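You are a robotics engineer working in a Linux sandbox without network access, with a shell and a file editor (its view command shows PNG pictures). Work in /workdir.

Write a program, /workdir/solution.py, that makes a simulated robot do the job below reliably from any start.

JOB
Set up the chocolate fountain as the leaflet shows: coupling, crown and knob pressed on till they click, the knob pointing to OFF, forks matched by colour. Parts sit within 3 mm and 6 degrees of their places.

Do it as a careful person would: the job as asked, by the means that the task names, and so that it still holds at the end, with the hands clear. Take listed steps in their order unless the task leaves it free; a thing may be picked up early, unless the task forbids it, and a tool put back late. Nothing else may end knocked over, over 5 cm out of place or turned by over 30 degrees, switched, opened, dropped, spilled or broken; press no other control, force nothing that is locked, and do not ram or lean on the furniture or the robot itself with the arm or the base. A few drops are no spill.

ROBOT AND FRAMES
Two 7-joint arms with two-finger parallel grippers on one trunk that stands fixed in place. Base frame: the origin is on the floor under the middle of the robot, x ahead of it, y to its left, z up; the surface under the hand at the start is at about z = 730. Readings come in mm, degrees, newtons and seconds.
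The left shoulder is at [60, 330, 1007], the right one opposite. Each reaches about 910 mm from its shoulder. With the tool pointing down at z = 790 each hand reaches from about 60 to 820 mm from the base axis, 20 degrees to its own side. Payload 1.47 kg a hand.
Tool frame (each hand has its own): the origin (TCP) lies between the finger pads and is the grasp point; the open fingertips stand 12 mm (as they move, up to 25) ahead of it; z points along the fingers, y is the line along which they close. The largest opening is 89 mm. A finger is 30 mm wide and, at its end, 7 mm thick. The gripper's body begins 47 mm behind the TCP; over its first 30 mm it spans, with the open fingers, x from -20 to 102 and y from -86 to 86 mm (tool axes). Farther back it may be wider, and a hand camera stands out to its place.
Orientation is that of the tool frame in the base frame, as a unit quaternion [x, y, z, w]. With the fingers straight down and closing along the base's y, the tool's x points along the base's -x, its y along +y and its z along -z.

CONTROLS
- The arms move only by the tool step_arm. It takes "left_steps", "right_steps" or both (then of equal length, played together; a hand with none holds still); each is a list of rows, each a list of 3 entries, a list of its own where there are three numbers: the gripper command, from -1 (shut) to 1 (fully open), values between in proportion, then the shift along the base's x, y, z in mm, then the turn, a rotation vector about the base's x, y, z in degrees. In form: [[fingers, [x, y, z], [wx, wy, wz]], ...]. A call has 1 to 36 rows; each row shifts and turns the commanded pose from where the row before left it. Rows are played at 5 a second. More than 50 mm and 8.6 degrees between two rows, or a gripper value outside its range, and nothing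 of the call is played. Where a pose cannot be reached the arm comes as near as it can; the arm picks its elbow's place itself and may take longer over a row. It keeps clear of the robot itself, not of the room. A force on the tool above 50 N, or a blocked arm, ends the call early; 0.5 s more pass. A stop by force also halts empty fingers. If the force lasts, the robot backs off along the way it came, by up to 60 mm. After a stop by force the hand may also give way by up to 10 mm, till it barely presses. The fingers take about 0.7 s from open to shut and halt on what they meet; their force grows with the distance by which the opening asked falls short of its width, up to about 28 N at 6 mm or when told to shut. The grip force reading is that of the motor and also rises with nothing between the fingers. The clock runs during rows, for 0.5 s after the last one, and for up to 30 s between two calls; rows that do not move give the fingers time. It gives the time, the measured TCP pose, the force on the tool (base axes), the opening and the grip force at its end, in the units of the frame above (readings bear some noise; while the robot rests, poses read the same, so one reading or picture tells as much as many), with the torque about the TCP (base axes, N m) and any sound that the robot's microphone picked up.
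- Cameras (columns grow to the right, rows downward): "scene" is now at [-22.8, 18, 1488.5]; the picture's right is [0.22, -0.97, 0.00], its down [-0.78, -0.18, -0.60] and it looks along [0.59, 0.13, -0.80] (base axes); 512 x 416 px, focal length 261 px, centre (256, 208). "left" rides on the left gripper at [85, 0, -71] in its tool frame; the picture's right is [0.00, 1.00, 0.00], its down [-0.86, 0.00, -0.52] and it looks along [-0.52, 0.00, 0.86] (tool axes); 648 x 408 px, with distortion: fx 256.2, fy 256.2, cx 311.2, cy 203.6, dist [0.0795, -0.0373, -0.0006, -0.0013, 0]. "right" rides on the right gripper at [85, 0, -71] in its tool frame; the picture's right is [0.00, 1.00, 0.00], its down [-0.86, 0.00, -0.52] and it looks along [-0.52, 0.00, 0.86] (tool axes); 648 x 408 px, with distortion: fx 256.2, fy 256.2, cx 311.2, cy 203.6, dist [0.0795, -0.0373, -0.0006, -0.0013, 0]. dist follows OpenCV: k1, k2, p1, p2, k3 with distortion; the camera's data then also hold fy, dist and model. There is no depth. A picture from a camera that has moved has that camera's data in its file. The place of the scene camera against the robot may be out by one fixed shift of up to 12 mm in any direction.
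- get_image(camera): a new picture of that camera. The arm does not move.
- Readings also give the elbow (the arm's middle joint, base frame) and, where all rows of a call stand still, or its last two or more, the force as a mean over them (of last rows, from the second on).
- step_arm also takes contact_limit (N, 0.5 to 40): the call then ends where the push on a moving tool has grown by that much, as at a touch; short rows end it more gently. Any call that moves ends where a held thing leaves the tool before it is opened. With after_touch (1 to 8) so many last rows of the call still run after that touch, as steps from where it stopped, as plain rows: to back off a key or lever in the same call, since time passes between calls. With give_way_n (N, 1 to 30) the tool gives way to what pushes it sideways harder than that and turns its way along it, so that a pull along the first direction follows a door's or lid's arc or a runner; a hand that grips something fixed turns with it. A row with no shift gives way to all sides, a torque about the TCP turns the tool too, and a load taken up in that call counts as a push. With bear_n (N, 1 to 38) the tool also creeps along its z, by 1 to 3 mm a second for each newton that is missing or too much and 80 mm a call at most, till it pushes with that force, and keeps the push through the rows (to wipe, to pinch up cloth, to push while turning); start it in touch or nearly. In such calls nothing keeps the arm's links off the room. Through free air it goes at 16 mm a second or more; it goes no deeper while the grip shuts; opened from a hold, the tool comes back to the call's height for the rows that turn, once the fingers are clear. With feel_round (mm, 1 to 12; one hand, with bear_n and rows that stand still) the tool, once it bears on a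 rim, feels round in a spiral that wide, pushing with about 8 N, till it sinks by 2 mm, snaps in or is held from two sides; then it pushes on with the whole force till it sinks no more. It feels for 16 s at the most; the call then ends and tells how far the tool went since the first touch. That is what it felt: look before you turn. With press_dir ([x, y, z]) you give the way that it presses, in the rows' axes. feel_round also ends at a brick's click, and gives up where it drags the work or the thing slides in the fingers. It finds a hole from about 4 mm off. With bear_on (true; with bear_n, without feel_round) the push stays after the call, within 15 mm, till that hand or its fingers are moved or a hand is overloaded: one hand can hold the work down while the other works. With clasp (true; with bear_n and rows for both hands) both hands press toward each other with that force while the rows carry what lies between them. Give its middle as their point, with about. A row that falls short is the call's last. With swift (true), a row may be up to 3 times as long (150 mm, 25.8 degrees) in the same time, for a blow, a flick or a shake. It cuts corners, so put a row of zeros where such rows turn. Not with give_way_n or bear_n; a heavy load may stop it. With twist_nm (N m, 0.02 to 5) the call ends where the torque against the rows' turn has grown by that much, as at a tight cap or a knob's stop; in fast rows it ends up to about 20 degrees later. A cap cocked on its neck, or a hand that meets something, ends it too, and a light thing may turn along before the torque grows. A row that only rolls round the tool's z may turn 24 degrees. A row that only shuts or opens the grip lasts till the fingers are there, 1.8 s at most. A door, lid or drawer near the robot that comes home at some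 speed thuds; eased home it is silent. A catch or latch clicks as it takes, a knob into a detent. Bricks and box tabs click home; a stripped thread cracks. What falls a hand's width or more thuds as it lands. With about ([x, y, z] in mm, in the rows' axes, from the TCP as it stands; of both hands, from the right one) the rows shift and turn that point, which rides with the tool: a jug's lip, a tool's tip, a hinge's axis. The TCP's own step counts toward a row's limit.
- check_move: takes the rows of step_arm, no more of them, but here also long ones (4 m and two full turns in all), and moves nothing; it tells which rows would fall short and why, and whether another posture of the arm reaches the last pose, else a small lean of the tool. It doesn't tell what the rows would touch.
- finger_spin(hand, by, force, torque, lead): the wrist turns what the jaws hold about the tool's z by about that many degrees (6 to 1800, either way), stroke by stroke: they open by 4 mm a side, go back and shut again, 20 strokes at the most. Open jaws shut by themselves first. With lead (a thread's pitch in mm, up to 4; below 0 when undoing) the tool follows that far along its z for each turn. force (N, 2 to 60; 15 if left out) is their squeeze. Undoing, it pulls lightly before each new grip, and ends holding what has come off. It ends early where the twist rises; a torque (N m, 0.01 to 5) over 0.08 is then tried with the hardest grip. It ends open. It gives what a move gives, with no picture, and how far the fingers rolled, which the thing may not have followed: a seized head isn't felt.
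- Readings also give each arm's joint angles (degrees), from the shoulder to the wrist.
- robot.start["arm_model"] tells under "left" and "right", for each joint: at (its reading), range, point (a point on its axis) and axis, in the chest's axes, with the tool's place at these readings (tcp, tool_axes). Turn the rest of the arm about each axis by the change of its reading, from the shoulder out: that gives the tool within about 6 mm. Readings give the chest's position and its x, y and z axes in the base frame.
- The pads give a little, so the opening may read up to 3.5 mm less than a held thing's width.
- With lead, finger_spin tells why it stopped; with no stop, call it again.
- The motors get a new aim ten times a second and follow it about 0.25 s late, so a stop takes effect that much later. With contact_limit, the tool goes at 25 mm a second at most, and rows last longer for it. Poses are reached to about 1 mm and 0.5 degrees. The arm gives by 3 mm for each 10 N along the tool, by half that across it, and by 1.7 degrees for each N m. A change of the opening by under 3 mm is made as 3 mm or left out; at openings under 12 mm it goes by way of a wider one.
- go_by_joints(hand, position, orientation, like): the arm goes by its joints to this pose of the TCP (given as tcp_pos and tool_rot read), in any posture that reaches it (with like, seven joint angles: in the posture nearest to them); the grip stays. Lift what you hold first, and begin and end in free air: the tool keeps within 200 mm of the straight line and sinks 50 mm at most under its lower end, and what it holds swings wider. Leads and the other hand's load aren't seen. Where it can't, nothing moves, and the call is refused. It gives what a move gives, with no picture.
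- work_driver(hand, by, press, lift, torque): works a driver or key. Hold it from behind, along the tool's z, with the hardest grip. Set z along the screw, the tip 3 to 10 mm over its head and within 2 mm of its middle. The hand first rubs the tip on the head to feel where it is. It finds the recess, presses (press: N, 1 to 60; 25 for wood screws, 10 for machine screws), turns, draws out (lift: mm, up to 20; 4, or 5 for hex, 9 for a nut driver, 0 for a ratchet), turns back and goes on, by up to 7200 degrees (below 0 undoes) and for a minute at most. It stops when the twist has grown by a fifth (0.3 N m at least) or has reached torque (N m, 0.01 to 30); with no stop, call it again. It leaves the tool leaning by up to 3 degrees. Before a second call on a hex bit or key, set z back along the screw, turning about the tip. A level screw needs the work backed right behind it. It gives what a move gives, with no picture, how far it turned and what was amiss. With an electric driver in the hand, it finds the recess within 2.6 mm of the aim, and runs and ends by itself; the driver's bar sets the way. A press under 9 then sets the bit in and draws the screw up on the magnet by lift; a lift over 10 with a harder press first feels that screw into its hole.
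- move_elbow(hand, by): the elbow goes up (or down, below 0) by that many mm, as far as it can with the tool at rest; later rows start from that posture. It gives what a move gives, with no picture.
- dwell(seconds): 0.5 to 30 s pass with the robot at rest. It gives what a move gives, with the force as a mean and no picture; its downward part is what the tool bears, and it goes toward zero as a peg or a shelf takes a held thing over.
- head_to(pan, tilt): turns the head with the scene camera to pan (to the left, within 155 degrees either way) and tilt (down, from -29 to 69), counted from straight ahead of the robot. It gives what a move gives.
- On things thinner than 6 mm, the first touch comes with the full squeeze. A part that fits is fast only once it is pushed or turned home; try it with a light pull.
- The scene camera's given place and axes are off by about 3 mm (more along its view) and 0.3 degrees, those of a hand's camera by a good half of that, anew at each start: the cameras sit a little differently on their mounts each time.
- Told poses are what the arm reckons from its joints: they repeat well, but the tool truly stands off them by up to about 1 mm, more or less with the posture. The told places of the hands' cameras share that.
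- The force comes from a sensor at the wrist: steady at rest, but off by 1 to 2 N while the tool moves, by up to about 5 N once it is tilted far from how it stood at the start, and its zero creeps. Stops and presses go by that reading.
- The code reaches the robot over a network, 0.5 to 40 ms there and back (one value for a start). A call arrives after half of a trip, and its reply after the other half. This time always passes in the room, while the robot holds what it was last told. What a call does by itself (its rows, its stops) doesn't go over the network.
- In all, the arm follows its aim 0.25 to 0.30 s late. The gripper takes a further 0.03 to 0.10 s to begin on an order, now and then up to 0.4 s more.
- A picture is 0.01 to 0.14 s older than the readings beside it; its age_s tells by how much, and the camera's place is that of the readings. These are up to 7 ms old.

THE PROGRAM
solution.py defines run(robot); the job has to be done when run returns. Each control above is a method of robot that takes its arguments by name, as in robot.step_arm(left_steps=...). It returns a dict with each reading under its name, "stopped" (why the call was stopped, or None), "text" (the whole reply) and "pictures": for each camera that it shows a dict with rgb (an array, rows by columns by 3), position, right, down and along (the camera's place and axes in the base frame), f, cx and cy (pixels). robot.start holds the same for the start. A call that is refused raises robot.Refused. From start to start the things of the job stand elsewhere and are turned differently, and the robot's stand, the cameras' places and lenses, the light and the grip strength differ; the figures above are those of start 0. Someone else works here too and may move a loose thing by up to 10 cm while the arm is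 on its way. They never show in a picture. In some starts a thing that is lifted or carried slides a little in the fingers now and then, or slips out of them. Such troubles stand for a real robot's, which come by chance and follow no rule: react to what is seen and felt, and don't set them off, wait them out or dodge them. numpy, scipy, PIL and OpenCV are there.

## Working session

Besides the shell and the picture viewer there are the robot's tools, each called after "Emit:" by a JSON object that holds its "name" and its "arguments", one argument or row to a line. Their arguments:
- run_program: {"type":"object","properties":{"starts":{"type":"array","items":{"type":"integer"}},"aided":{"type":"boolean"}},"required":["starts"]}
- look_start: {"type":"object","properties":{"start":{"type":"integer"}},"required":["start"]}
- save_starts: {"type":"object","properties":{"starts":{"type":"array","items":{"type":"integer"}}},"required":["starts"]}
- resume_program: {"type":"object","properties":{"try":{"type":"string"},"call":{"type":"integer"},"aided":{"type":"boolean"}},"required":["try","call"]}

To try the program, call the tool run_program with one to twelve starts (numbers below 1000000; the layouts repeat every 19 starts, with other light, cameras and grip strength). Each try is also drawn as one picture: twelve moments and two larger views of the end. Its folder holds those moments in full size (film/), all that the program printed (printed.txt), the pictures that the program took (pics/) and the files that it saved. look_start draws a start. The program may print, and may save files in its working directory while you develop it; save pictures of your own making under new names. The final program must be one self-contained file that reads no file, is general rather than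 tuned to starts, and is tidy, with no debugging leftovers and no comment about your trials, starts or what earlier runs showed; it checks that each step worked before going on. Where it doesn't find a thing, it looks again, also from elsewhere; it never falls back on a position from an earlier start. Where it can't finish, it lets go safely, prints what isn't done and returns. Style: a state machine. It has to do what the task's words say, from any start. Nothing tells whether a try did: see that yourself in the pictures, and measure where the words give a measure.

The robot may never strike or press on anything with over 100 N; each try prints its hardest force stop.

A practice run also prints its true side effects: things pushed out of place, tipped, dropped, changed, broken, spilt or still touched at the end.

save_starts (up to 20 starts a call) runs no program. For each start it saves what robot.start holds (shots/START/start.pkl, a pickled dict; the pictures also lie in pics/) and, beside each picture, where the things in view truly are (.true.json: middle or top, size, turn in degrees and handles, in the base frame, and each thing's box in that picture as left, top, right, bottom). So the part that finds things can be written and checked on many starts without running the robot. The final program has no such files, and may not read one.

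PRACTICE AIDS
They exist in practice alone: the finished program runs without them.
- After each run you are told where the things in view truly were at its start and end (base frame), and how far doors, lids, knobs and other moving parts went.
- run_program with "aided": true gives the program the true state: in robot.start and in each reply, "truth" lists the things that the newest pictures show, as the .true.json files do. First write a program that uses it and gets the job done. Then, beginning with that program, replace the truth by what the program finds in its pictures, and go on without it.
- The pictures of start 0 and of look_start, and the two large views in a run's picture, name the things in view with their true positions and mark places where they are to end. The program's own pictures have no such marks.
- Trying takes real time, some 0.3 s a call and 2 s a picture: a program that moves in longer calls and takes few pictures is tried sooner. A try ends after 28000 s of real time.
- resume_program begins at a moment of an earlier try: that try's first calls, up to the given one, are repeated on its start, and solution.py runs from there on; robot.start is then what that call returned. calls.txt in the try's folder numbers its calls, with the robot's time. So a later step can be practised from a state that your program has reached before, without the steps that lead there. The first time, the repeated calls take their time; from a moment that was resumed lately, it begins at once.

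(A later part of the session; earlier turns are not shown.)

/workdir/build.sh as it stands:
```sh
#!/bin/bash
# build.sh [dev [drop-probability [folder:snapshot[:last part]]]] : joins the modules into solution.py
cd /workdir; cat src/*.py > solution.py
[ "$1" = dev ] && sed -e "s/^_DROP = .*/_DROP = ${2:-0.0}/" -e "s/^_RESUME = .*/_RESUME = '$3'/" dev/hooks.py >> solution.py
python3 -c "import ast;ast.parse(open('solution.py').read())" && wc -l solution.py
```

```bash
cd /workdir; cat src/f_job.py
```

```text
# ---------------------------------------------------------------- the job

class State(Enum):
    SURVEY = auto()
    SEARCH = auto()
    FIND = auto()
    SHOVE = auto()
    PICK = auto()
    PUT_DOWN = auto()
    CARRY = auto()
    SEAT = auto()
    PRESS = auto()
    DIAL = auto()
    CHECK = auto()
    DONE = auto()


class Job:
    """The state machine. Each state's method does one step, checks it and names the next state."""

    MOST_STEPS, MOST_FAILURES = 260, 14
    OFF = 90                     # where the knob's mark points, from the base's x
    AROUND = np.array([(0, -1), (1, 0), (0, 1), (-1, 0)])
    NUDGES = np.array([np.zeros(3)] * 2 + [1.3 * yaw(a)[0] for a in (180, 60, 300, 120, 240, 0)])

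    def __init__(self, robot):
        self.robot = robot
        self.arms = [Arm(robot, "left"), Arm(robot, "right")]
        self.table = Table()
        self.arm = None          # the arm at work; the other one is at home
        self.plan = None
        self.held = None         # the pose of the part in the tool's frame, while it is gripped
        self.goal = None         # its pose in the base's frame, unless it is only to be put down
        self.origin = None       # where it was taken from
        self.calibrated = False
        self.begin(self.table.parts[0])

    def run(self):
        state = State.SURVEY
        for _ in range(self.MOST_STEPS):
            try:
                state = getattr(self, state.name.lower())()
            except (StepFailed, self.robot.Refused) as failure:
                print(f"{self.part.name}: {failure}")
                state = self.recover(state)
            if state is State.DONE:
                break
        self.finish()

    def begin(self, part, aside=False, host=None):
        """Turns to a part: to put it on, to set it aside, or to leave it in another fork's tube."""
        self.part, self.aside, part.host = part, aside, host
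        self.last_seen, self.slipped, self.clicked = part.pose and part.middle, False, False
        self.presses = self.turns = self.failures = 0
        for arm in self.arms:
            arm.shunned.clear()
        return State.FIND

    def next_part(self):
        waiting = self.table.waiting()
        return self.begin(waiting[0]) if waiting else State.DONE

    def clear_the_way(self):
        """Turns to the loose part that is in the way of this one; if there is none, this one has to give way."""
        other = None if self.aside or self.part.host else in_the_way(self.arms, self.part, self.goals(), self.table)
        hosts = [fork for fork in self.table.waiting() if fork.shape is FORK and fork is not other and not fork.host]
        if not other or other.shape is FORK and not hosts:
            return State.SHOVE
        return self.begin(other, host=hosts[-1]) if other.shape is FORK else self.begin(other, aside=True)

    # ------------------------------------------------------------ moving about

    def load(self):
        """The balls of the fingers and of what they hold, in the tool's frame."""
        if self.held:
            return loaded_balls(self.part, self.held, self.arm.opening)
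        return finger_balls(self.arm.asked)

    def obstacles(self):
        return self.table.obstacles(self.part if self.held else None)

    def travel(self, goal, then=()):
        self.arm.travel(goal, self.obstacles(), self.load(), then, loaded=bool(self.held))

    def use(self, arm):
        """Sends the arm that has worked so far home if it is another one's turn."""
        if self.arm and self.arm is not arm:
            self.arm.go_home(self.obstacles(), self.load(), [self.arm.home])
        self.arm = arm

    def spread_fingers(self):
        """Has the fingers open wide as the hand goes on; it rises first if they have no room for that."""
        if self.arm.asked < OPEN:
            self.arm.rise(free_to_open(self.arm.pose, UP, self.obstacles()).p[2])
            self.arm.asked = OPEN

    def view(self, place, distance, offset):
        """A picture of a place; the arm at work takes it, unless the other one is much better placed."""
        views = [(*arm.viewpoint(place, distance, offset, self.obstacles()), arm) for arm in self.arms]
        cost, pose, arm = min(views, key=lambda view: view[0] + 4 * (view[2] is not self.arm))
        if not np.isfinite(cost):
            raise OutOfReach("there is no room for the hand")
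        self.use(arm)
        self.spread_fingers()
        self.travel(pose)
        return arm.look()

    def view_of(self, part, offset):
        return self.view(part.middle, part.shape.height / 2 + 165, offset)

    def goals(self):
        turns = [self.OFF] if self.part.name == "knob" else AZIMUTHS
        return [self.table.base @ Pose(self.part.target, yaw(a)) for a in turns]

    def way_of(self, plan):
        """The waypoints of the tool from gripping the part to letting it go."""
        part, grasp = self.part, plan.grasp
        start, end = part.pose @ grasp.tool, plan.goal @ grasp.tool
        hover = end.shifted(UP * (part.lift if plan.relay else part.travel + HOVER))
        load = loaded_balls(part, grasp.tool.inverse(), grasp.width)
        route = plan.arm.route(start.shifted(UP * part.lift), hover, self.table.obstacles(part), load)
        return [start, *route, end.shifted(UP * grasp.short)]

    def choose_plan(self, direct, relay):
        """The cheapest of a few plans, with what the joints make of its whole way counted in; or None."""
        part, things, rated = self.part, self.table.obstacles(self.part), []
        arms = sorted(self.arms, key=lambda arm: arm is not self.arm)
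        while len(rated) < 4:
            plan = direct and best_plan(arms, part, part.pose, self.goals(), things, part.travel + 40, part.most_short)
            plan = plan or relay and relay_plan(arms, part, self.goals(), self.table)
            if not plan:
                break
            way = self.way_of(plan)
            effort = plan.arm.from_home([way[1], *way], things, finger_balls(OPEN))[1]
            rated.append((-plan.cost - effort, plan))
            if effort < 4:
                break
            plan.arm.shunned += [way[0], way[-1]]
        return best(*rated)[1]

    # ------------------------------------------------------------ handling the part

    def holds(self):
        return self.held and self.arm.opening > self.plan.grasp.width - 5

    def near_seat(self, place):
        return np.linalg.norm((place - self.table.base(self.part.target))[:2]) < 25

    def take(self):
        """Comes down over the part, looks once more and grips it."""
        arm, part, grasp = self.plan.arm, self.part, self.plan.grasp
        self.use(arm)
        self.spread_fingers()
        way = self.way_of(self.plan)
        tool, top, out = way[0], part.pose(part.shape.rims[0])[:, 2].max(), way_out(way[0])
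        height = max(top + 16 - tool.p[2] - pad_corners(tool.R, grasp.width)[:, 2].min(), 25)
        above = free_to_open(tool.shifted(out * height), out, self.obstacles())
        self.travel(above, way)
        arm.confirm(way)
        picture, others = arm.look(), self.table.things(part)
        pose = fit(part.shape, part.pose, [picture], (3, 3, 1, 1, 1, 0.01), others=others, axes=np.eye(3))
        rating = likeness(part, pose, [picture], others)
        if np.linalg.norm(pose.p - part.pose.p) > 5 or rating < self.table.LIKELY:
            raise StepFailed("it has moved")
        part.pose, arm.asked = pose, grasp.width + PLAY
        arm.move((pose @ grasp.tool).shifted(above.p - tool.p - 6 * out), pace=2)
        if not arm.feel(pose @ grasp.tool, 6, 4):
            raise StepFailed("the fingers met something")
        arm.grip(0)
        if abs(arm.opening + 1 - grasp.width) > 3.5:
            arm.grip(grasp.width + PLAY)
            if rating < self.table.PLAIN:
                part.lose(part.middle)
            raise StepFailed("the grip is not as wide as the part")
        held = arm.pose.inverse() @ pose
        self.held = held.shifted([0, -held(part.shape.middle)[1], 0])

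    def lift(self):
        """Raises the held part till it is clear of what it stood on or in."""
        part, pose = self.part, self.arm.pose @ self.held
        over_seat = self.table.base(part.target)[2] + part.travel + 15 - pose.p[2]
        self.arm.move(self.arm.pose.shifted(UP * (max(over_seat, 5) if self.near_seat(pose.p) else part.lift)), pace=12)

    def let_go(self):
        """Opens the fingers and draws them up till they are clear of the part."""
        arm = self.arm
        self.part.pose, self.held = arm.pose @ self.held, None
        arm.grip(self.plan.grasp.width + PLAY)
        top = max(pose(shape.rims[0])[:, 2].max() for shape, pose in self.table.things()
                  if isinstance(shape, Lathe) and np.linalg.norm((pose.p - self.part.pose.p)[:2]) < 30)
        arm.rise(top + 45)

    def over_goal(self, height):
        return (self.table.base @ self.goal).shifted(UP * height) @ self.held.inverse()

    def height_left(self):
        return (self.arm.pose @ self.held).p[2] - (self.table.base @ self.goal).p[2]

    def push(self, home, forces):
        """Pushes harder and harder till the part clicks."""
        for force in forces:
            if not self.clicked:
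                self.arm.feel(home.shifted(-UP * (force / 3 + 3)), force, 1.2)
                self.clicked = self.arm.clicked

    def askew(self, pose, picture):
        """By how much the knob's mark misses OFF, or None if it doesn't show; other parts have no direction."""
        if self.part.name != "knob":
            return 0.0
        marked = along_mark(self.part.shape, pose, [picture])
        return marked and wrap(heading(marked.R[:, 0]) - heading(self.table.base.R[:, 0]) - self.OFF)

    def take_aim(self):
        """Measures the part in the fingers and the base in one picture, so that the camera's errors cancel."""
        part, picture = self.part, self.arm.look()
        pose = in_fingers(part.shape, picture.tool @ self.held, picture)
        if part.name == "knob":
            pose = along_mark(part.shape, pose, [picture]) or pose
        self.held = picture.tool.inverse() @ pose
        self.table.refit_base(picture, [(part.shape, pose)])

    # ------------------------------------------------------------ the states

    def survey(self):
        """Looks over the whole table and finds the base, the boards and the parts not yet known."""
        self.use(None)
        for arm in self.arms:
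            arm.grip(OPEN)
            arm.rise(1070)
        tours = [[looking_at(np.array([x, y, TABLE]), 0, CAMERA_DOWN, 390)
                  for y, rows in zip(columns, ((320, 490, 660), (660, 490, 320))) for x in rows]
                 for columns in ((520, 230), (-330, -60))]
        for arm, tour in zip(self.arms, tours):
            arm.swing_home([*tour, arm.home], [])
        pictures = []
        for arm, tour in zip(self.arms, tours):
            shots = []
            for pose in tour:
                arm.try_move(pose)
                shots.append(arm.shot())
            arm.try_move(arm.home)
            if not self.calibrated:
                arm.calibration = calibrate([Picture(*shot, Calibration()) for shot in shots])
            pictures += [Picture(*shot, arm.calibration) for shot in shots]
        self.calibrated = True
        if not self.table.base and not self.table.find_fixtures(pictures):
            raise StepFailed("the base or a board isn't in sight")
        self.table.find_parts(pictures)
        if not self.part.pose:
            raise StepFailed("it isn't in sight")
        return State.FIND

    def search(self):
        """Looks for a lost part round the place where it was last seen."""
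        part, table, place = self.part, self.table, self.last_seen * [1, 1, 0] + UP * (TABLE + 20)
        pictures = [self.view(place, 260, offset) for offset in 90 * self.AROUND]
        rating, pose = table.search(part, pictures, table.around(place, 200) & table.untried(part))
        part.pose = pose if rating > table.LIKELY else None
        return State.FIND if part.pose else State.SURVEY

    def find(self):
        """Looks at the next part from close by and plans how to take it."""
        part, table = self.part, self.table
        if not part.pose:
            return State.SURVEY
        place, upright = part.middle, part.pose.tilt < 10
        plan = self.choose_plan(direct=True, relay=False)
        self.use(plan.arm if plan else self.arm)
        pictures = [self.view_of(part, offset) for offset in (45 * self.AROUND[::2] if upright else 70 * self.AROUND)]
        rating, part.pose = table.recognise(part, pictures)
        moved = part.pose and np.linalg.norm(part.middle - place) > 30
        if rating < (table.LIKELY if moved else table.PROBABLE * 0.9 ** min(self.failures, 4)):
            part.lose(place)
            raise StepFailed("it isn't where it was")
        if moved or upright and part.pose.tilt >= 10:
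            return State.FIND
        self.last_seen = part.middle if rating > table.SURE or self.last_seen is None else self.last_seen
        turned = along_mark(part.shape, part.pose, pictures) if part.name == "knob" else part.pose
        part.pose = turned or part.pose
        self.plan = self.choose_plan(direct=turned and not self.aside, relay=True)
        if not self.plan:
            return self.clear_the_way()
        self.goal = None if self.plan.relay else table.base.inverse() @ self.plan.goal
        return State.PICK

    def shove(self):
        """Pushes a part that no grasp fits out into the open."""
        part = self.part
        plan = shove_plan(sorted(self.arms, key=lambda arm: arm is not self.arm), part, self.table)
        if not plan:
            raise StepFailed("no grasp leads to its place")
        arm, start, end = plan
        self.use(arm)
        arm.grip(0)
        above = free_to_open(start, UP, self.obstacles())
        self.travel(above, [start, end])
        if not arm.feel(start, 4, 4):
            raise StepFailed("the fingers met something")
        arm.feel(end, 5, 4)
        part.pose = part.pose.shifted(arm.pose.p - start.p)
        arm.rise(above.p[2])
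        return State.FIND

    def pick(self):
        """Grips the part and lifts it."""
        self.take()
        self.origin, self.slipped, self.presses = self.part.pose, False, 0
        self.lift()
        return State.CARRY if self.goal else State.PUT_DOWN

    def put_down(self):
        """Sets the part down where the plan says, to take it anew from there."""
        tool = self.plan.goal @ self.held.inverse()
        self.travel(tool.shifted(UP * self.part.lift), [tool])
        self.arm.feel(tool.shifted(UP * (self.plan.grasp.short - 3)), 4, 2)
        if not self.holds():
            raise StepFailed("it slipped")
        if self.arm.pose.p[2] - tool.p[2] > 15:
            raise StepFailed("it caught on the way down")
        self.let_go()
        return self.next_part() if self.aside else State.FIND

    def carry(self):
        """Brings the part over its place; beside it, where the seat shows better, it takes aim for a first time."""
        part, arm = self.part, self.arm
        hover, seated = self.over_goal(part.travel + HOVER), self.over_goal(self.plan.grasp.short)
        back = -unit(hover.R[:, 0] * [1, 1, 0])
        options = corners(np.array([0, 25, 50, -25]), [0], np.arange(0, 120, 15))
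        poses = [hover.shifted(back * (part.shape.radius + 25 + by) + UP * up) for by, _, up in options]
        cost, beside = arm.roomiest(poses, np.abs(options) @ [1 / 15, 0, 1 / 30], self.obstacles(), self.load(), 15)
        if np.isfinite(cost):
            with suppress(OutOfReach):
                self.travel(beside, [hover, seated])
                self.take_aim()
        self.travel(self.over_goal(part.travel + HOVER), [seated])
        self.take_aim()
        return State.SEAT

    def seat(self):
        """Lowers the part onto its seat, presses it home if it clicks, and lets go."""
        arm, part, short = self.arm, self.part, self.plan.grasp.short
        height, force = part.travel + HOVER - 5, 4
        for nudge in self.NUDGES * (1 + self.failures % 2):
            arm.move(self.over_goal(height).shifted(nudge), pace=8)
            arm.feel(self.over_goal(short - 3 - (force + part.drag) / 3).shifted(nudge), force + part.drag, 1.6)
            self.clicked = bool(part.press) and arm.clicked
            if not self.holds():
                raise StepFailed("it slipped")
            if self.clicked or self.height_left() < part.most_left:
                break
            height, force = self.height_left() + 5, 8
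            arm.move(arm.pose.shifted(UP * 5))
            self.take_aim()
        else:
            raise StepFailed("it caught on the way down")
        if part.press and not short:
            self.push(self.over_goal(0), (12, 15, 18, 21, 24))
        self.let_go()
        return State.PRESS if part.press and short and not self.clicked else State.CHECK

    def press(self):
        """Pushes the part home with the fingertips."""
        part = self.part
        part.pose = self.table.base @ self.goal
        arm, tool = press_plan(self.arms, self.arm, part, self.table.obstacles(part))
        self.use(arm)
        arm.grip(part.press[1])
        self.travel(tool.shifted(UP * (part.travel + 8)), [tool])
        self.presses += 1
        self.push(tool, (14, 22, 30, 38))
        arm.rise(tool.p[2] + 30)
        return State.CHECK

    def dial(self):
        """Grips the knob where it sits and turns its mark to OFF."""
        self.turns += 1
        if self.turns > 3:
            raise StepFailed("it won't turn to OFF")
        self.take()
        pose, goal = self.part.pose, self.table.base @ self.goal
        self.arm.move(self.arm.pose.turned(yaw(wrap(heading(goal.R[:, 0]) - heading(pose.R[:, 0]))), pose.p))
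        self.let_go()
        return State.CHECK

    def check(self):
        """Looks whether the part sits at its place; one that has slipped has to show more plainly."""
        part, table = self.part, self.table
        part.pose = table.base @ self.goal
        for offset in -45 * self.AROUND[::2]:
            picture = self.view_of(part, offset)
            table.refit_base(picture, [(part.shape, table.base @ self.goal)])
            goal = table.base @ self.goal
            rating, pose = table.on_seat(part, goal, picture)
            off = pose(part.shape.middle) - goal(part.shape.middle)
            seen = rating > (table.PLAIN if self.slipped else table.PROBABLE)
            centred = seen and np.linalg.norm(off[:2]) < part.most_off and pose.tilt < 6
            askew = self.askew(pose, picture)
            if self.clicked and askew and abs(askew) > 3 + min(self.turns, 2):
                part.pose = goal @ Pose(R=yaw(askew))
                return State.DIAL
            if self.clicked or centred and abs(off[2]) < 4 and not part.press:
                part.pose, part.placed = goal, not part.host
                return self.next_part()
            if centred and part.press and self.presses < 3 and askew is not None and abs(askew) < 5:
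                return State.PRESS
        self.last_seen, part.pose = goal.p, pose if rating > table.PLAIN else None
        raise StepFailed("it doesn't sit at its place")

    def recover(self, failed):
        """Backs off after a failed step and names the state to go on with."""
        part, arm = self.part, self.arm
        self.failures += 1
        if self.failures >= self.MOST_FAILURES:
            return State.DONE
        if not arm:
            return State.SURVEY
        try:
            if self.holds() and self.clicked:
                self.let_go()
            elif self.holds():
                self.lift()
                if self.goal and failed is not State.CARRY and self.failures % 3:
                    return State.CARRY
                self.goal, self.plan.goal = None, self.origin
                return State.PUT_DOWN
            else:
                if self.held:
                    self.last_seen, self.slipped = (arm.pose @ self.held).p, True
                    self.held = part.pose = None
                arm.rise(arm.pose.p[2] + 40)
        except (StepFailed, self.robot.Refused):
            return self.recover(failed)
        if self.clicked or self.goal and failed in (State.CARRY, State.SEAT, State.PRESS) and self.near_seat(self.last_seen):
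            return State.CHECK
        if part.pose:
            return State.FIND
        return State.SURVEY if self.last_seen is None or failed is not State.SURVEY and len(part.ghosts) % 2 else State.SEARCH

    def finish(self):
        """Sets down what the hand still holds, clears the hands and tells what isn't done."""
        with suppress(StepFailed, self.robot.Refused):
            if self.holds():
                self.plan.goal = self.origin
                self.put_down()
        with suppress(StepFailed, self.robot.Refused):
            if self.holds():
                self.arm.feel(self.arm.pose.shifted(-UP * 300), 4, 4)
                self.let_go()
        with suppress(StepFailed, self.robot.Refused):
            self.held = None
            self.use(None)
        left = [part.name for part in self.table.parts if not part.placed]
        print("Not done: " + ", ".join(left) if left else "The fountain is set up.")


def run(robot):
    Job(robot).run()
```

```bash
cd /workdir; cat dev/hooks.py; cat dev/runfake.sh; cat dev/t1.py
```

```text
# ================================================================ DEV HOOKS (not part of the final program)
import pickle as _pk, time as _tm, traceback as _tb
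np.set_printoptions(suppress=True, precision=1, linewidth=200)
_D = dict(n=0, job=None, truth=None, t0=_tm.time(), state='')
_NAME={'knob':'control knob','coupling':'drive coupling','basin':'fountain basin','auger':'fountain auger','tower':'fountain tower','crown':'fountain crown','raspberries':'cup of raspberries','marshmallows':'cup of marshmallows'}
_LOG = open('log.txt', 'w')
_print = print
def _log(*a): _print(*a, file=_LOG, flush=True)
def print(*a): _log('>>>', *a); _print(*a, flush=True)
class _Spy:
    def __init__(s, r): s._r = r; s.start = r.start; s.Refused = r.Refused; s.time = 0; s.calls = 0
    def __getattr__(s, name):
        f = getattr(s._r, name)
        def call(**k):
            s.calls += 1
            try: rep = f(**k)
            except s._r.Refused as e: _log('   REFUSED', name, e); raise
            if name == 'get_image': _D['truth'] = rep.get('truth'); return rep
            s.time = rep.get('time', s.time)
            ex = [l for l in rep['text'].split('\n') if not l.startswith(('left_','right_','time','chest','head','left joints','right joints','stops so far','hardest'))]
            h = k.get('hand') or ('left' if 'left_steps' in k else 'right')
            opts = {a: b for a, b in k.items() if 'steps' not in a and a not in ('hand','position','orientation','like')}
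            if h + '_tcp_pos' in rep:
                line = f"   #{s.calls} {s.time:.0f}s {name[:4]} {h[0]} {opts or ''} p{np.array(rep[h+'_tcp_pos'])} F{np.array(rep[h+'_wrist_force'])} o{rep[h+'_opening']} j{np.round(rep[h+'_joint angles']).astype(int).tolist()} {[e.replace('the force on the tool changed by as much as was asked; the commanded pose now lies on the row','TOUCH@').split('@')[0][:150] for e in ex] or ''}"
                if ex or opts: _log(line)
                _D['moves'].write(line + '\n'); _D['moves'].flush()
            else: _log('   ', name, rep['text'][:300])
            return rep
        return call
_shot = Arm.shot
def _shot2(self):
    sh = _shot(self); j = _D['job']; _D['n'] += 1
    d = dict(sh[0]); d['rgb'] = cv2.imencode('.png', d['rgb'])[1]
    _pk.dump(dict(data=d, tool=(sh[1].p, sh[1].R), opening=sh[2], cal=(self.calibration.shift, self.calibration.warmth), side=self.side, truth=_D['truth'],
                  base=j.table.base and (j.table.base.p, j.table.base.R), boards=[(p.p, p.R) for _, p in j.table.boards], held=j.held and (j.held.p, j.held.R), goal=j.goal and (j.goal.p, j.goal.R),
                  parts=[(p.name, p.pose and (p.pose.p, p.pose.R), p.placed, p.seat) for p in j.table.parts], part=j.part and j.part.name),
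             open(f"p{_D['n']:03d}_{(j.part.name if j.part else 'end').replace(' ','')[:6]}_{_D['state']}.pkl", 'wb'))
    return sh
Arm.shot = _shot2
def _err(part, pose):
    if pose is None: return 'None'
    c = pose(part.shape.middle); o = f'{c} t{pose.tilt:.1f}'
    T = [t for t in _D['truth'] or [] if t['name'] == _NAME.get(part.name, 'fondue fork' if 'fork' in part.name else part.name)]
    if T:
        t = min(T, key=lambda t: np.linalg.norm(c - t['centre'])); o += f" err{c - t['centre']} tt{t['tilt']}"
    return o
def _berr(b):
    T = [t for t in _D['truth'] or [] if t['name'] == 'fountain base']
    return f'base{b.p} {heading(b.R[:,0]):.1f}' + (f" err{(b(BASE.middle)-T[0]['centre'])[:2]}" if T else '')
def _snapshot(j, state):
    e = lambda p: p and (p.p, p.R); t = j.table; pl = j.plan
    return dict(state=state, base=e(t.base), boards=[e(p) for _, p in t.boards], top=np.packbits(t.top), part=t.parts.index(j.part), arm=j.arm and j.arm.side,
                parts=[(e(p.pose), p.placed, p.seat, p.host and t.parts.index(p.host), p.ghosts) for p in t.parts],
                plan=pl and (pl.arm.side, e(pl.grasp.tool), pl.grasp.width, pl.grasp.short, e(pl.goal), pl.cost, pl.relay), poses={k: e(getattr(j, k)) for k in ('held', 'goal', 'origin')},
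                plain={k: v for k, v in vars(j).items() if isinstance(v, (bool, int, float, np.ndarray, np.bool_)) or k == 'last_seen'},
                arms=[(a.calibration.shift, a.calibration.warmth, a.asked, [e(p) for p in a.shunned], a.posture, a.opening) for a in j.arms])
def _restore(j, d):
    P = lambda x: x and Pose(*x); t = j.table; arm = {a.side: a for a in j.arms}
    t.base = P(d['base']); t.boards = [(s, P(b)) for s, b in zip((FORK_BOARD, TIER_BOARD), d['boards'])]; t.top = np.unpackbits(d['top'])[:t.top.size].reshape(t.top.shape) > 0
    for p, (pose, placed, seat, host, ghosts) in zip(t.parts, d['parts']): p.pose, p.placed, p.seat, p.host, p.ghosts = P(pose), placed, seat, host and t.parts[host], ghosts
    j.part = t.parts[d['part']]; j.arm = arm.get(d['arm']); vars(j).update(d['plain']); vars(j).update({k: P(v) for k, v in d['poses'].items()}); pl = d['plan']
    j.plan = pl and Plan(arm[pl[0]], Grasp(P(pl[1]), pl[2], 0, pl[3]), P(pl[4]), pl[5], pl[6])
    for a, (sh, w, asked, shun, q, o) in zip(j.arms, d['arms']): a.calibration, a.asked, a.shunned = Calibration(sh, w), asked, [P(x) for x in shun]
    return State[d['state'].upper()]
def _wrap(name):
    f = getattr(Job, name)
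    def g(self, *a, **k):
        part = self.part
        if name in [s.name.lower() for s in State]:
            _D['state'] = name
            _pk.dump(_snapshot(self, name), open(f"s{_D['spy'].calls:03d}_{name}.pkl", 'wb'))
            _log(f"{name.upper()} {part and part.name} [#{_D['spy'].calls} p{_D['n']} {_D['spy'].time:.0f}s real {_tm.time()-_D['t0']:.0f}s]")
        goal, clicked = self.goal, self.clicked
        r = f(self, *a, **k)
        if name == 'survey':
            _log('  ', _berr(self.table.base), [p.p[:2] for _, p in self.table.boards], [a.calibration for a in self.arms])
            _log('  ', '; '.join(f'{p.name} {p.pose(p.shape.middle).round().astype(int)} t{p.pose.tilt:.0f}' if p.pose else p.name + ' NONE' for p in self.table.parts if not p.placed))
        if name == 'search': _log('  ', _err(part, part.pose))
        if name == 'find' and r is State.PICK:
            pl = self.plan; a, b = part.pose @ pl.grasp.tool, pl.goal @ pl.grasp.tool
            _log('  ', _err(part, part.pose), f'plan {pl.arm.side} c{pl.cost:.1f} lean{np.degrees(np.arcsin(pl.grasp.tool.R[2,0])):.0f} az{heading(a.R[:,0]):.0f}>{heading(b.R[:,0]):.0f} short{pl.grasp.short:.1f}' + ('' if self.goal else f' RELAY to {pl.goal.p} t{pl.goal.tilt:.0f}'))
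        if name == 'pick' and self.held: _log('  ', _err(part, part.pose), 'open', self.arm.opening, 'held', self.held(part.shape.middle), self.held.axis * 57.3)
        if name == 'take_aim': _log('   aim held', self.held(part.shape.middle), self.held.axis * 57.3, _err(part, self.arm.pose @ self.held), _berr(self.table.base))
        if name == 'height_left': _log(f'   left {r:.1f}')
        if name == 'check':
            T = _D['truth'] or []; b = self.table.base
            _log('   goal', _err(part, b @ goal), 'clicked', clicked, r, [(t['foot_top_z'], t['yaw']) for t in T if t['name'] == _NAME.get(part.name, part.name)])
        return r
    setattr(Job, name, g)
for _n in [s.name.lower() for s in State if s is not State.DONE] + ['take_aim', 'height_left']: _wrap(_n)
def _logged(name):
    f = getattr(Table, name)
    def g(self, part, *a):
        t0 = _tm.time(); r = f(self, part, *a)
        if name != 'search' or _D['state'] != 'survey' or r[0] < .4: _log(f'   {name} {part.name} {r[0]:.2f}', _err(part, r[1]), f'{_tm.time()-t0:.0f}s')
        return r
    setattr(Table, name, g)
_logged('search'); _logged('recognise')
_on_seat = Table.on_seat
def _on_seat2(self, part, goal, picture):
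    r = _on_seat(self, part, goal, picture)
    _log(f'   on_seat {r[0]:.2f} off{r[1](part.shape.middle) - goal(part.shape.middle)} t{r[1].tilt:.1f}')
    return r
Table.on_seat = _on_seat2
# fault injection: the fingers open for a moment somewhere on the way
_DROP = 0.0
_RESUME = ''
_play = Arm.play
def _play2(self, rows, **o):
    j = _D['job']
    if _DROP and j and j.held and not o and _D['state'] in ('pick', 'carry') and self.asked == 0:
        left = _D['drops'].get(j.part.name, 1e9)
        if left < len(rows):
            del _D['drops'][j.part.name]
            if left: _play(self, rows[:left])
            _log(f'   INJECTED DROP of {j.part.name} at {(self.pose @ j.held).p}')
            self.asked = min(j.plan.grasp.width + 8, 89); _play(self, [(s * .5, w * .5) for s, w in rows[left:left + 2]] + [STILL]); self.grip(0)
            self.reply['stopped'] = 'injected drop'
            return False
        if left < 1e8: _D['drops'][j.part.name] -= len(rows)
    return _play(self, rows, **o)
Arm.play = _play2
_carry, _seat = Job.carry, Job.seat
def _carry2(self):
    if _DROP and self.part.name == 'knob' and _D.pop('askew', None): _D['goal'] = self.goal; self.goal = self.goal @ Pose(R=yaw(_D['by'])); _log('   INJECTED ASKEW', _D['by'])
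    return _carry(self)
def _seat2(self):
    try: return _seat(self)
    finally: self.goal = _D.pop('goal', self.goal)
Job.carry, Job.seat = _carry2, _seat2
def run(robot):
    _rng = np.random.default_rng(int(abs(robot.start['left_tcp_pos'][0] * 1000 + robot.start['right_tcp_pos'][1] * 10)))
    _D['drops'] = {p.name: int(_rng.integers(2, 32)) for p in parts_of_leaflet() if _rng.random() < _DROP}
    _D['askew'], _D['by'] = 'knob' not in _D['drops'], _rng.choice([-7, -5, 5, 7])
    _log('drops', _D['drops'])
    _D['moves'] = open('moves.txt', 'w'); _D['spy'] = spy = _Spy(robot)
    if _RESUME:
        folder, name, _D['stop'] = (_RESUME + ':').split(':')[:3]; now = spy.start; spy.start = _pk.load(open(f'/workdir/runs/{folder}/first.pkl', 'rb'))
    _pk.dump({k: v for k, v in spy.start.items() if k != 'pictures'}, open('first.pkl', 'wb'))
    _D['job'] = job = Job(spy)
    if _RESUME:
        d = _pk.load(open(f'/workdir/runs/{folder}/{name}.pkl', 'rb')); first = _restore(job, d); spy.calls = int(name[1:4])
        for a in job.arms: a.reply = now if 'left_tcp_pos' in now else robot.dwell(seconds=.5)
        def once(): del job.survey; return first
        job.survey = once
        if _D['stop']:
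            nxt = job.next_part
            job.next_part = lambda: State.DONE if job.part.name.startswith(_D['stop']) and job.part.placed else nxt()
    try: job.run()
    except Exception: print(_tb.format_exc()[-700:])
    print(f"END robot {spy.time:.0f}s real {_tm.time()-_D['t0']:.0f}s calls {spy.calls} pics {_D['n']}")
#!/bin/bash
# runfake.sh seed : all 19 layouts on two processes
cd /workdir/dev; export OMP_NUM_THREADS=1
timeout 560 python3 tfake.py $(for k in 0 1 2 3 4 5 6 7 8 9; do echo $k:$1; done) > ../tmp/f1.txt 2>&1 &
timeout 560 python3 tfake.py $(for k in 10 11 12 13 14 15 16 17 18; do echo $k:$1; done) > ../tmp/f2.txt 2>&1; wait; cat ../tmp/f1.txt ../tmp/f2.txt | cut -c1-330
from replay import *
job,rb,state=snap('017_202',704); t=job.table; part=job.part
print(t.base.local(part.middle), part.pose.axis)
def tell(t,part,arms):
    t0=time.time(); pl=shove_plan(arms,part,t)
    if pl: a,s,e=pl; print(a.side,t.base.local(s.p),t.base.local(e.p),'az',heading(s.R[:,0]),'tilt',180-s.tilt,time.time()-t0)
    else: print(None,time.time()-t0)
    return pl
tell(t,part,job.arms)
for n in (156,176,224):
    ps=[view.get('017_202',k) for k in range(n,n+4)]; r,part.pose=t.recognise(part,ps); print(r,t.base.local(part.pose([[0,0,0],[0,0,121]])).ravel()); tell(t,part,job.arms)
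pic=view.get('015_12',139); ps=[view.get('015_12',n) for n in range(136,140)]; t=pic.table; t.top=layout(12).top; part=pic.part; r,part.pose=t.recognise(part,ps); print(t.base.local(part.pose([[0,0,0],[0,0,121]])))
tell(t,part,job.arms)
```

```bash
cd /workdir; ./build.sh; cp -r src tmp/src_v6; dev/runfake.sh 5
```

```text
2157 solution.py
0 5 639s sw16 short2 gap13@coupling real19 cou:l9 OK
1 5 623s sw14 short0 gap13@coupling real18 cou:l9 OK
2 5 613s sw14 short0 gap13@coupling real18 cou:l9 OK
3 5 657s sw15 short1 gap11@coupling real23 cou:l18* cou:l12 OK
4 5 654s sw14 short0 gap13@coupling real26 cou:l10 OK
5 5 626s sw15 short1 gap18@large tier real16 cou:r9 OK
6 5 615s sw13 short0 gap11@coupling real18 cou:r12 OK
7 5 633s sw16 short0 gap13@coupling real20 cou:l9 OK
8 5 648s sw16 short0 gap13@coupling real20 cou:l9 OK
9 5 677s sw12 short1 gap6@raspberries real23 cou:r11 yel:l0PARK ras:l7 OK
10 5 596s sw11 short0 gap13@coupling real18 cou:l9 OK
11 5 618s sw12 short0 gap18@large tier real16 cou:l10 OK
12 5 639s sw15 short1 gap17@tower real18 cou:l10 tow:r11 OK
13 5 645s sw16 short0 gap18@large tier real17 cou:r17 OK
14 5 642s sw10 short1 gap18@large tier real25 cou:l9 tow:r11* OK
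15 5 630s sw14 short2 gap13@coupling real20 cou:l10 OK
16 5 649s sw18 short1 gap10@coupling real21 cou:l10 OK
17 5 712s sw20 short0 gap11@coupling real25 cou:l20* cou:r12 OK
18 5 715s sw22 short0 gap13@coupling real27 cou:l10 OK
```

```bash
cd /workdir/dev; cat replay.py; OMP_NUM_THREADS=1 timeout 550 python3 t1.py; grep -n "green fork\|blue fork\|yellow fork\|red fork" ../runs/017_start202/log.txt | head -40; ls ../runs/017_start202/ | grep "^s6[5-9]\|^s7"
```

```text
# puts the kinematic stand-in into a state of a real run
from tfake import *
import view
_h=open('/workdir/dev/hooks.py').read(); exec(_h[_h.index('def _snapshot'):_h.index('def _wrap')],G)
def at_call(r,call,n):
    "state from picture n, joints from moves.txt up to the call"
    d=view.rundir(r); k=int(d.split('start')[1])%19; rb=Fake(k); job=FJ(rb); job.rb=rb; pic=view.get(r,n); job.table=pic.table; job.log=[]; job.table.top[:]=layout(k).top
    for l in open(d+'/moves.txt'):
        m=re.match(r'\s*#(\d+) \d+s \w+ ([lr]).* j(\[[^]]*\])',l)
        if m and int(m[1])<=call: h='left' if m[2]=='l' else 'right'; rb.q[h]=np.array(eval(m[3]),float); job.arm=job.arms[h=='right']
    for a in job.arms: a.reply=rb.reply()
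    job.begin(pic.part); job.held,job.goal=pic.held,pic.goal; job.true={p.name:p.pose for p in job.table.parts}
    return job,rb
def snap(r,name):
    d=view.rundir(r); s=pickle.load(open(glob.glob(f'{d}/s{name:03d}_*.pkl')[-1] if isinstance(name,int) else f'{d}/{name}.pkl','rb')); k=int(d.split('start')[1])%19
    rb=Fake(k,pickle.load(open(d+'/first.pkl','rb'))); job=FJ(rb); job.rb=rb; job.log=[]; state=G['_restore'](job,s)
    for a,x in zip(job.arms,s['arms']): rb.q[a.side]=x[4]; rb.o[a.side]=x[5]
    for a in job.arms: a.reply=rb.reply()
    job.true={p.name:p.pose for p in job.table.parts}
    return job,rb,state
def explain():
    T=Arm.travel
    def travel(a,goal,things,extra,then,loaded):
        route=a.route(a.pose,goal,things,extra); way,least=a.from_home([goal,*then],things,extra)
        print(' travel',a.side,a.pose.p,'>',goal.p,f'az{heading(goal.R[:,0]):.0f} tilt{180-goal.tilt:.0f} q',a.posture.round(),why(a.chain,a.posture,[*route,*then],things),'| home',f'{least:.1f}')
        if not np.isfinite(least):
            for q in a.home_postures[::12]: print('     ',q.round(),why(a.chain,q,way,things))
        return T(a,goal,things,extra,then,loaded)
    Arm.travel=travel
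[  9.34 154.71   7.05] [-0.99  0.08  0.09]
left [ -3.9  173.62  39.89] [-118.89  172.27   39.65] az 85.59244963829602 tilt 20.000000000294875 0.5075147151947021
0.49708518933101725 [ 70.01 155.34   3.53 -50.93 154.42   7.51]
None 0.49770092964172363
0.48039482052944926 [ 69.75 154.63   1.47 -50.85 153.63  11.22]
left [-12.94 173.28  39.62] [-127.94  172.31   39.38] az 85.40401893097152 tilt 20.000000000294875 0.4371335506439209
0.4559321419873361 [ 69.54 155.23   1.7  -51.11 153.82  10.91]
left [-18.93 173.01  39.84] [-133.92  171.66   39.59] az 85.59434589949089 tilt 20.000000000294875 0.4849672317504883
[[ -69.82 -152.55   23.07]
 [  36.45  -94.85   27.34]]
None 3.3578782081604004
1:drops {'knob': 22, 'large tier': 2, 'green fork': 13, 'yellow fork': 25}
4:   knob [383 -83 745] t25; coupling [396  12 740] t95; basin [577 415 760] t0; auger [ 550 -240  796] t0; tower [ 824 -256  752] t96; large tier [635 -90 753] t0; middle tier [503 -80 753] t0; small tier [ 450 -306  749] t9; crown [ 538 -165  749] t0; raspberries [619 628 749] t0; marshmallows [446 383 758] t0; green fork [680 386 801] t3; blue fork [681 498 801] t3; yellow fork [680 554 801] t3; red fork [681 443 801] t3
281:FIND green fork [#447 p129 725s real 1589s]
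282:   search green fork 0.56 [680.5 386.1 800.7] t3.6 err[ 1.5  0.1 -0.3] tt3 1s
283:   recognise green fork 0.57 [680.5 386.2 800.7] t3.6 err[ 1.5  0.2 -0.3] tt3 1s
285:PICK green fork [#453 p131 733s real 1603s]
289:CARRY green fork [#460 p132 744s real 1619s]
290:   INJECTED DROP of green fork at [682.9 386.2 891.9]
292:>>> green fork: injected drop
293:SEARCH green fork [#464 p132 749s real 1627s]
294:   search green fork 0.49 [686.  385.8 800.8] t4.9 err[ 1.  -0.2  0.8] tt5 2s
296:FIND green fork [#472 p136 756s real 1643s]
297:   search green fork 0.46 [686.2 385.7 800.5] t5.1 err[ 1.2 -0.3  0.5] tt5 1s
298:   recognise green fork 0.46 [686.2 385.7 800.5] t5.1 err[ 1.2 -0.3  0.5] tt5 1s
300:PICK green fork [#476 p138 761s real 1655s]
304:CARRY green fork [#483 p139 772s real 1672s]
307:SEAT green fork [#489 p141 782s real 1693s]
311:CHECK green fork [#494 p141 796s real 1721s]
314:FIND blue fork [#496 p142 798s real 1725s]
315:   search blue fork 0.54 [680.2 498.3 800.8] t3.4 err[ 1.2  0.3 -0.2] tt3 1s
316:   recognise blue fork 0.54 [680.2 498.3 800.8] t3.4 err[ 1.2  0.3 -0.2] tt3 1s
318:PICK blue fork [#502 p144 806s real 1737s]
322:CARRY blue fork [#509 p145 818s real 1751s]
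325:SEAT blue fork [#515 p147 829s real 1769s]
329:CHECK blue fork [#520 p147 843s real 1794s]
332:FIND yellow fork [#522 p148 844s real 1797s]
333:   search yellow fork 0.59 [679.7 554.6 800.7] t3.1 err[ 0.7  0.6 -0.3] tt3 1s
334:   recognise yellow fork 0.59 [679.7 554.6 800.7] t3.1 err[ 0.7  0.6 -0.3] tt3 1s
336:PICK yellow fork [#528 p150 853s real 1811s]
340:CARRY yellow fork [#535 p151 864s real 1829s]
341:   INJECTED DROP of yellow fork at [634.7 324.2 891.9]
343:>>> yellow fork: injected drop
344:SEARCH yellow fork [#540 p151 872s real 1841s]
345:   search yellow fork 0.26 [600.9 312.5 737.3] t85.1 err[-16.1   0.5   2.3] tt88 2s
347:FIND yellow fork [#548 p155 880s real 1858s]
348:   search yellow fork 0.29 [604.  312.4 737.1] t84.9 err[-13.    0.4   2.1] tt88 3s
349:   search yellow fork 0.29 [604.8 312.3 737. ] t85.0 err[-12.2   0.3   2. ] tt88 2s
350:   recognise yellow fork 0.29 [604.3 312.4 737.1] t85.0 err[-12.7   0.4   2.1] tt88 5s
351:>>> yellow fork: it isn't where it was
352:SEARCH yellow fork [#559 p159 896s real 1887s]
s652_find.pkl
s660_find.pkl
s671_find.pkl
s682_find.pkl
s693_find.pkl
s704_find.pkl
s715_find.pkl
s726_find.pkl
s737_find.pkl
s748_find.pkl
```

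```bash
cd /workdir/runs; ls -d 01[2-9]*; grep -H "INJECTED DROP" 01*/log.txt | sed 's/\/log.txt: *INJECTED DROP of//' | awk '{print}' | cut -c1-80; echo; grep -H "Not done\|is set up" 01[3-9]*/log.txt | cut -c1-170
```

```text
012_start12
012_start14
012_start3
012_start4
012_start5
012_start6
012_start7
012_start8
013_start12
013_start13
013_start14
013_start3
013_start4
013_start5
013_start6
013_start7
014_start10
014_start15
014_start16
014_start2
015_start10
015_start11
015_start12
015_start14
015_start16
015_start17
015_start9
016_start20
016_start21
016_start22
016_start23
016_start24
016_start25
016_start26
017_start198
017_start199
017_start200
017_start202
017_start203
017_start204
017_start208
018_start202
015_start10 knob at [ 405.6 -230.8  771.1]
015_start10 basin at [474.9 131.7 845. ]
015_start10 middle tier at [480.7  -3.6 926.2]
015_start11 coupling at [411.9 -75.  825.2]
015_start11 tower at [ 702.9 -182.8  847. ]
015_start11 raspberries at [379.4 458.3 989.4]
015_start12 coupling at [467.5  72.1 821.3]
015_start12 basin at [575.9 415.3 768.4]
015_start12 small tier at [ 455.8 -280.   772.5]
015_start12 green fork at [683.9 387.4 751.8]
015_start16 coupling at [ 631.5 -151.4  831.5]
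015_start16 large tier at [483.7 232.9 948.2]
015_start16 marshmallows at [343.3 258.9 768.3]
015_start17 small tier at [ 411.1 -140.1  947. ]
015_start17 yellow fork at [606.9 386.4 832.7]
015_start9 auger at [626.3 145.3 858.3]
015_start9 large tier at [684.3 -89.9 872.4]
015_start9 middle tier at [656.3 166.3 932.1]
015_start9 crown at [617.2 167.2 947.6]
017_start198 marshmallows at [437.1   7.6 778.1]
017_start198 green fork at [570.3  59.2 966.2]
017_start198 blue fork at [569.5 193.6 967.1]
017_start198 yellow fork at [617.3 416.8 894. ]
017_start200 basin at [523.1 268.3 802. ]
017_start200 small tier at [ 456.9 -337.8  772.9]
017_start200 raspberries at [401.8 477.4 753.8]
017_start200 marshmallows at [415.2 160.1 852.5]
017_start202 knob at [481.1 200.5 786.3]
017_start202 large tier at [634.1 -90.1 752.2]
017_start202 green fork at [682.9 386.2 891.9]
017_start202 yellow fork at [634.7 324.2 891.9]
017_start203 basin at [611.6 339.1 763.3]
017_start203 middle tier at [ 552.3 -180.   767.7]
017_start203 crown at [534.2 -83.1 876.1]
017_start203 green fork at [732.7 285.7 863.5]
017_start204 coupling at [546.6 118.4 817.4]
017_start204 basin at [611.1 500.7 783.3]
017_start204 middle tier at [551.  -29.4 753. ]
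017_start204 blue fork at [731.4 557.8 797.6]
017_start208 basin at [462.4 440.1 829.2]
017_start208 large tier at [534.5 -92.1 745.5]
017_start208 middle tier at [400.7 -79.7 767.4]
017_start208 small tier at [434.5 -21.2 889.7]

013_start12/log.txt:>>> Not done: tower, large tier, middle tier, small tier, crown, raspberries, marshmallows, green fork, blue fork, yellow fork, red fork
013_start13/log.txt:>>> The fountain is set up.
013_start14/log.txt:>>> Not done: basin, auger, tower, large tier, middle tier, small tier, crown, raspberries, marshmallows, green fork, blue fork, yellow fork, red fork
013_start3/log.txt:>>> The fountain is set up.
013_start4/log.txt:>>> The fountain is set up.
013_start5/log.txt:>>> The fountain is set up.
013_start6/log.txt:>>> The fountain is set up.
013_start7/log.txt:>>> The fountain is set up.
015_start10/log.txt:>>> Not done: middle tier, small tier, crown, raspberries, marshmallows, green fork, blue fork, yellow fork, red fork
015_start11/log.txt:>>> Not done: raspberries, marshmallows, green fork, blue fork, yellow fork, red fork
015_start12/log.txt:>>> Not done: green fork, blue fork, yellow fork, red fork
015_start14/log.txt:>>> The fountain is set up.
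015_start16/log.txt:>>> The fountain is set up.
015_start17/log.txt:>>> The fountain is set up.
015_start9/log.txt:>>> The fountain is set up.
016_start20/log.txt:>>> The fountain is set up.
016_start21/log.txt:>>> The fountain is set up.
016_start22/log.txt:>>> The fountain is set up.
016_start23/log.txt:>>> The fountain is set up.
016_start24/log.txt:>>> The fountain is set up.
016_start25/log.txt:>>> The fountain is set up.
016_start26/log.txt:>>> The fountain is set up.
017_start198/log.txt:>>> The fountain is set up.
017_start199/log.txt:>>> The fountain is set up.
017_start200/log.txt:>>> Not done: marshmallows, green fork, blue fork, yellow fork, red fork
017_start202/log.txt:>>> Not done: yellow fork, red fork
017_start203/log.txt:>>> The fountain is set up.
017_start204/log.txt:>>> The fountain is set up.
017_start208/log.txt:>>> The fountain is set up.
```

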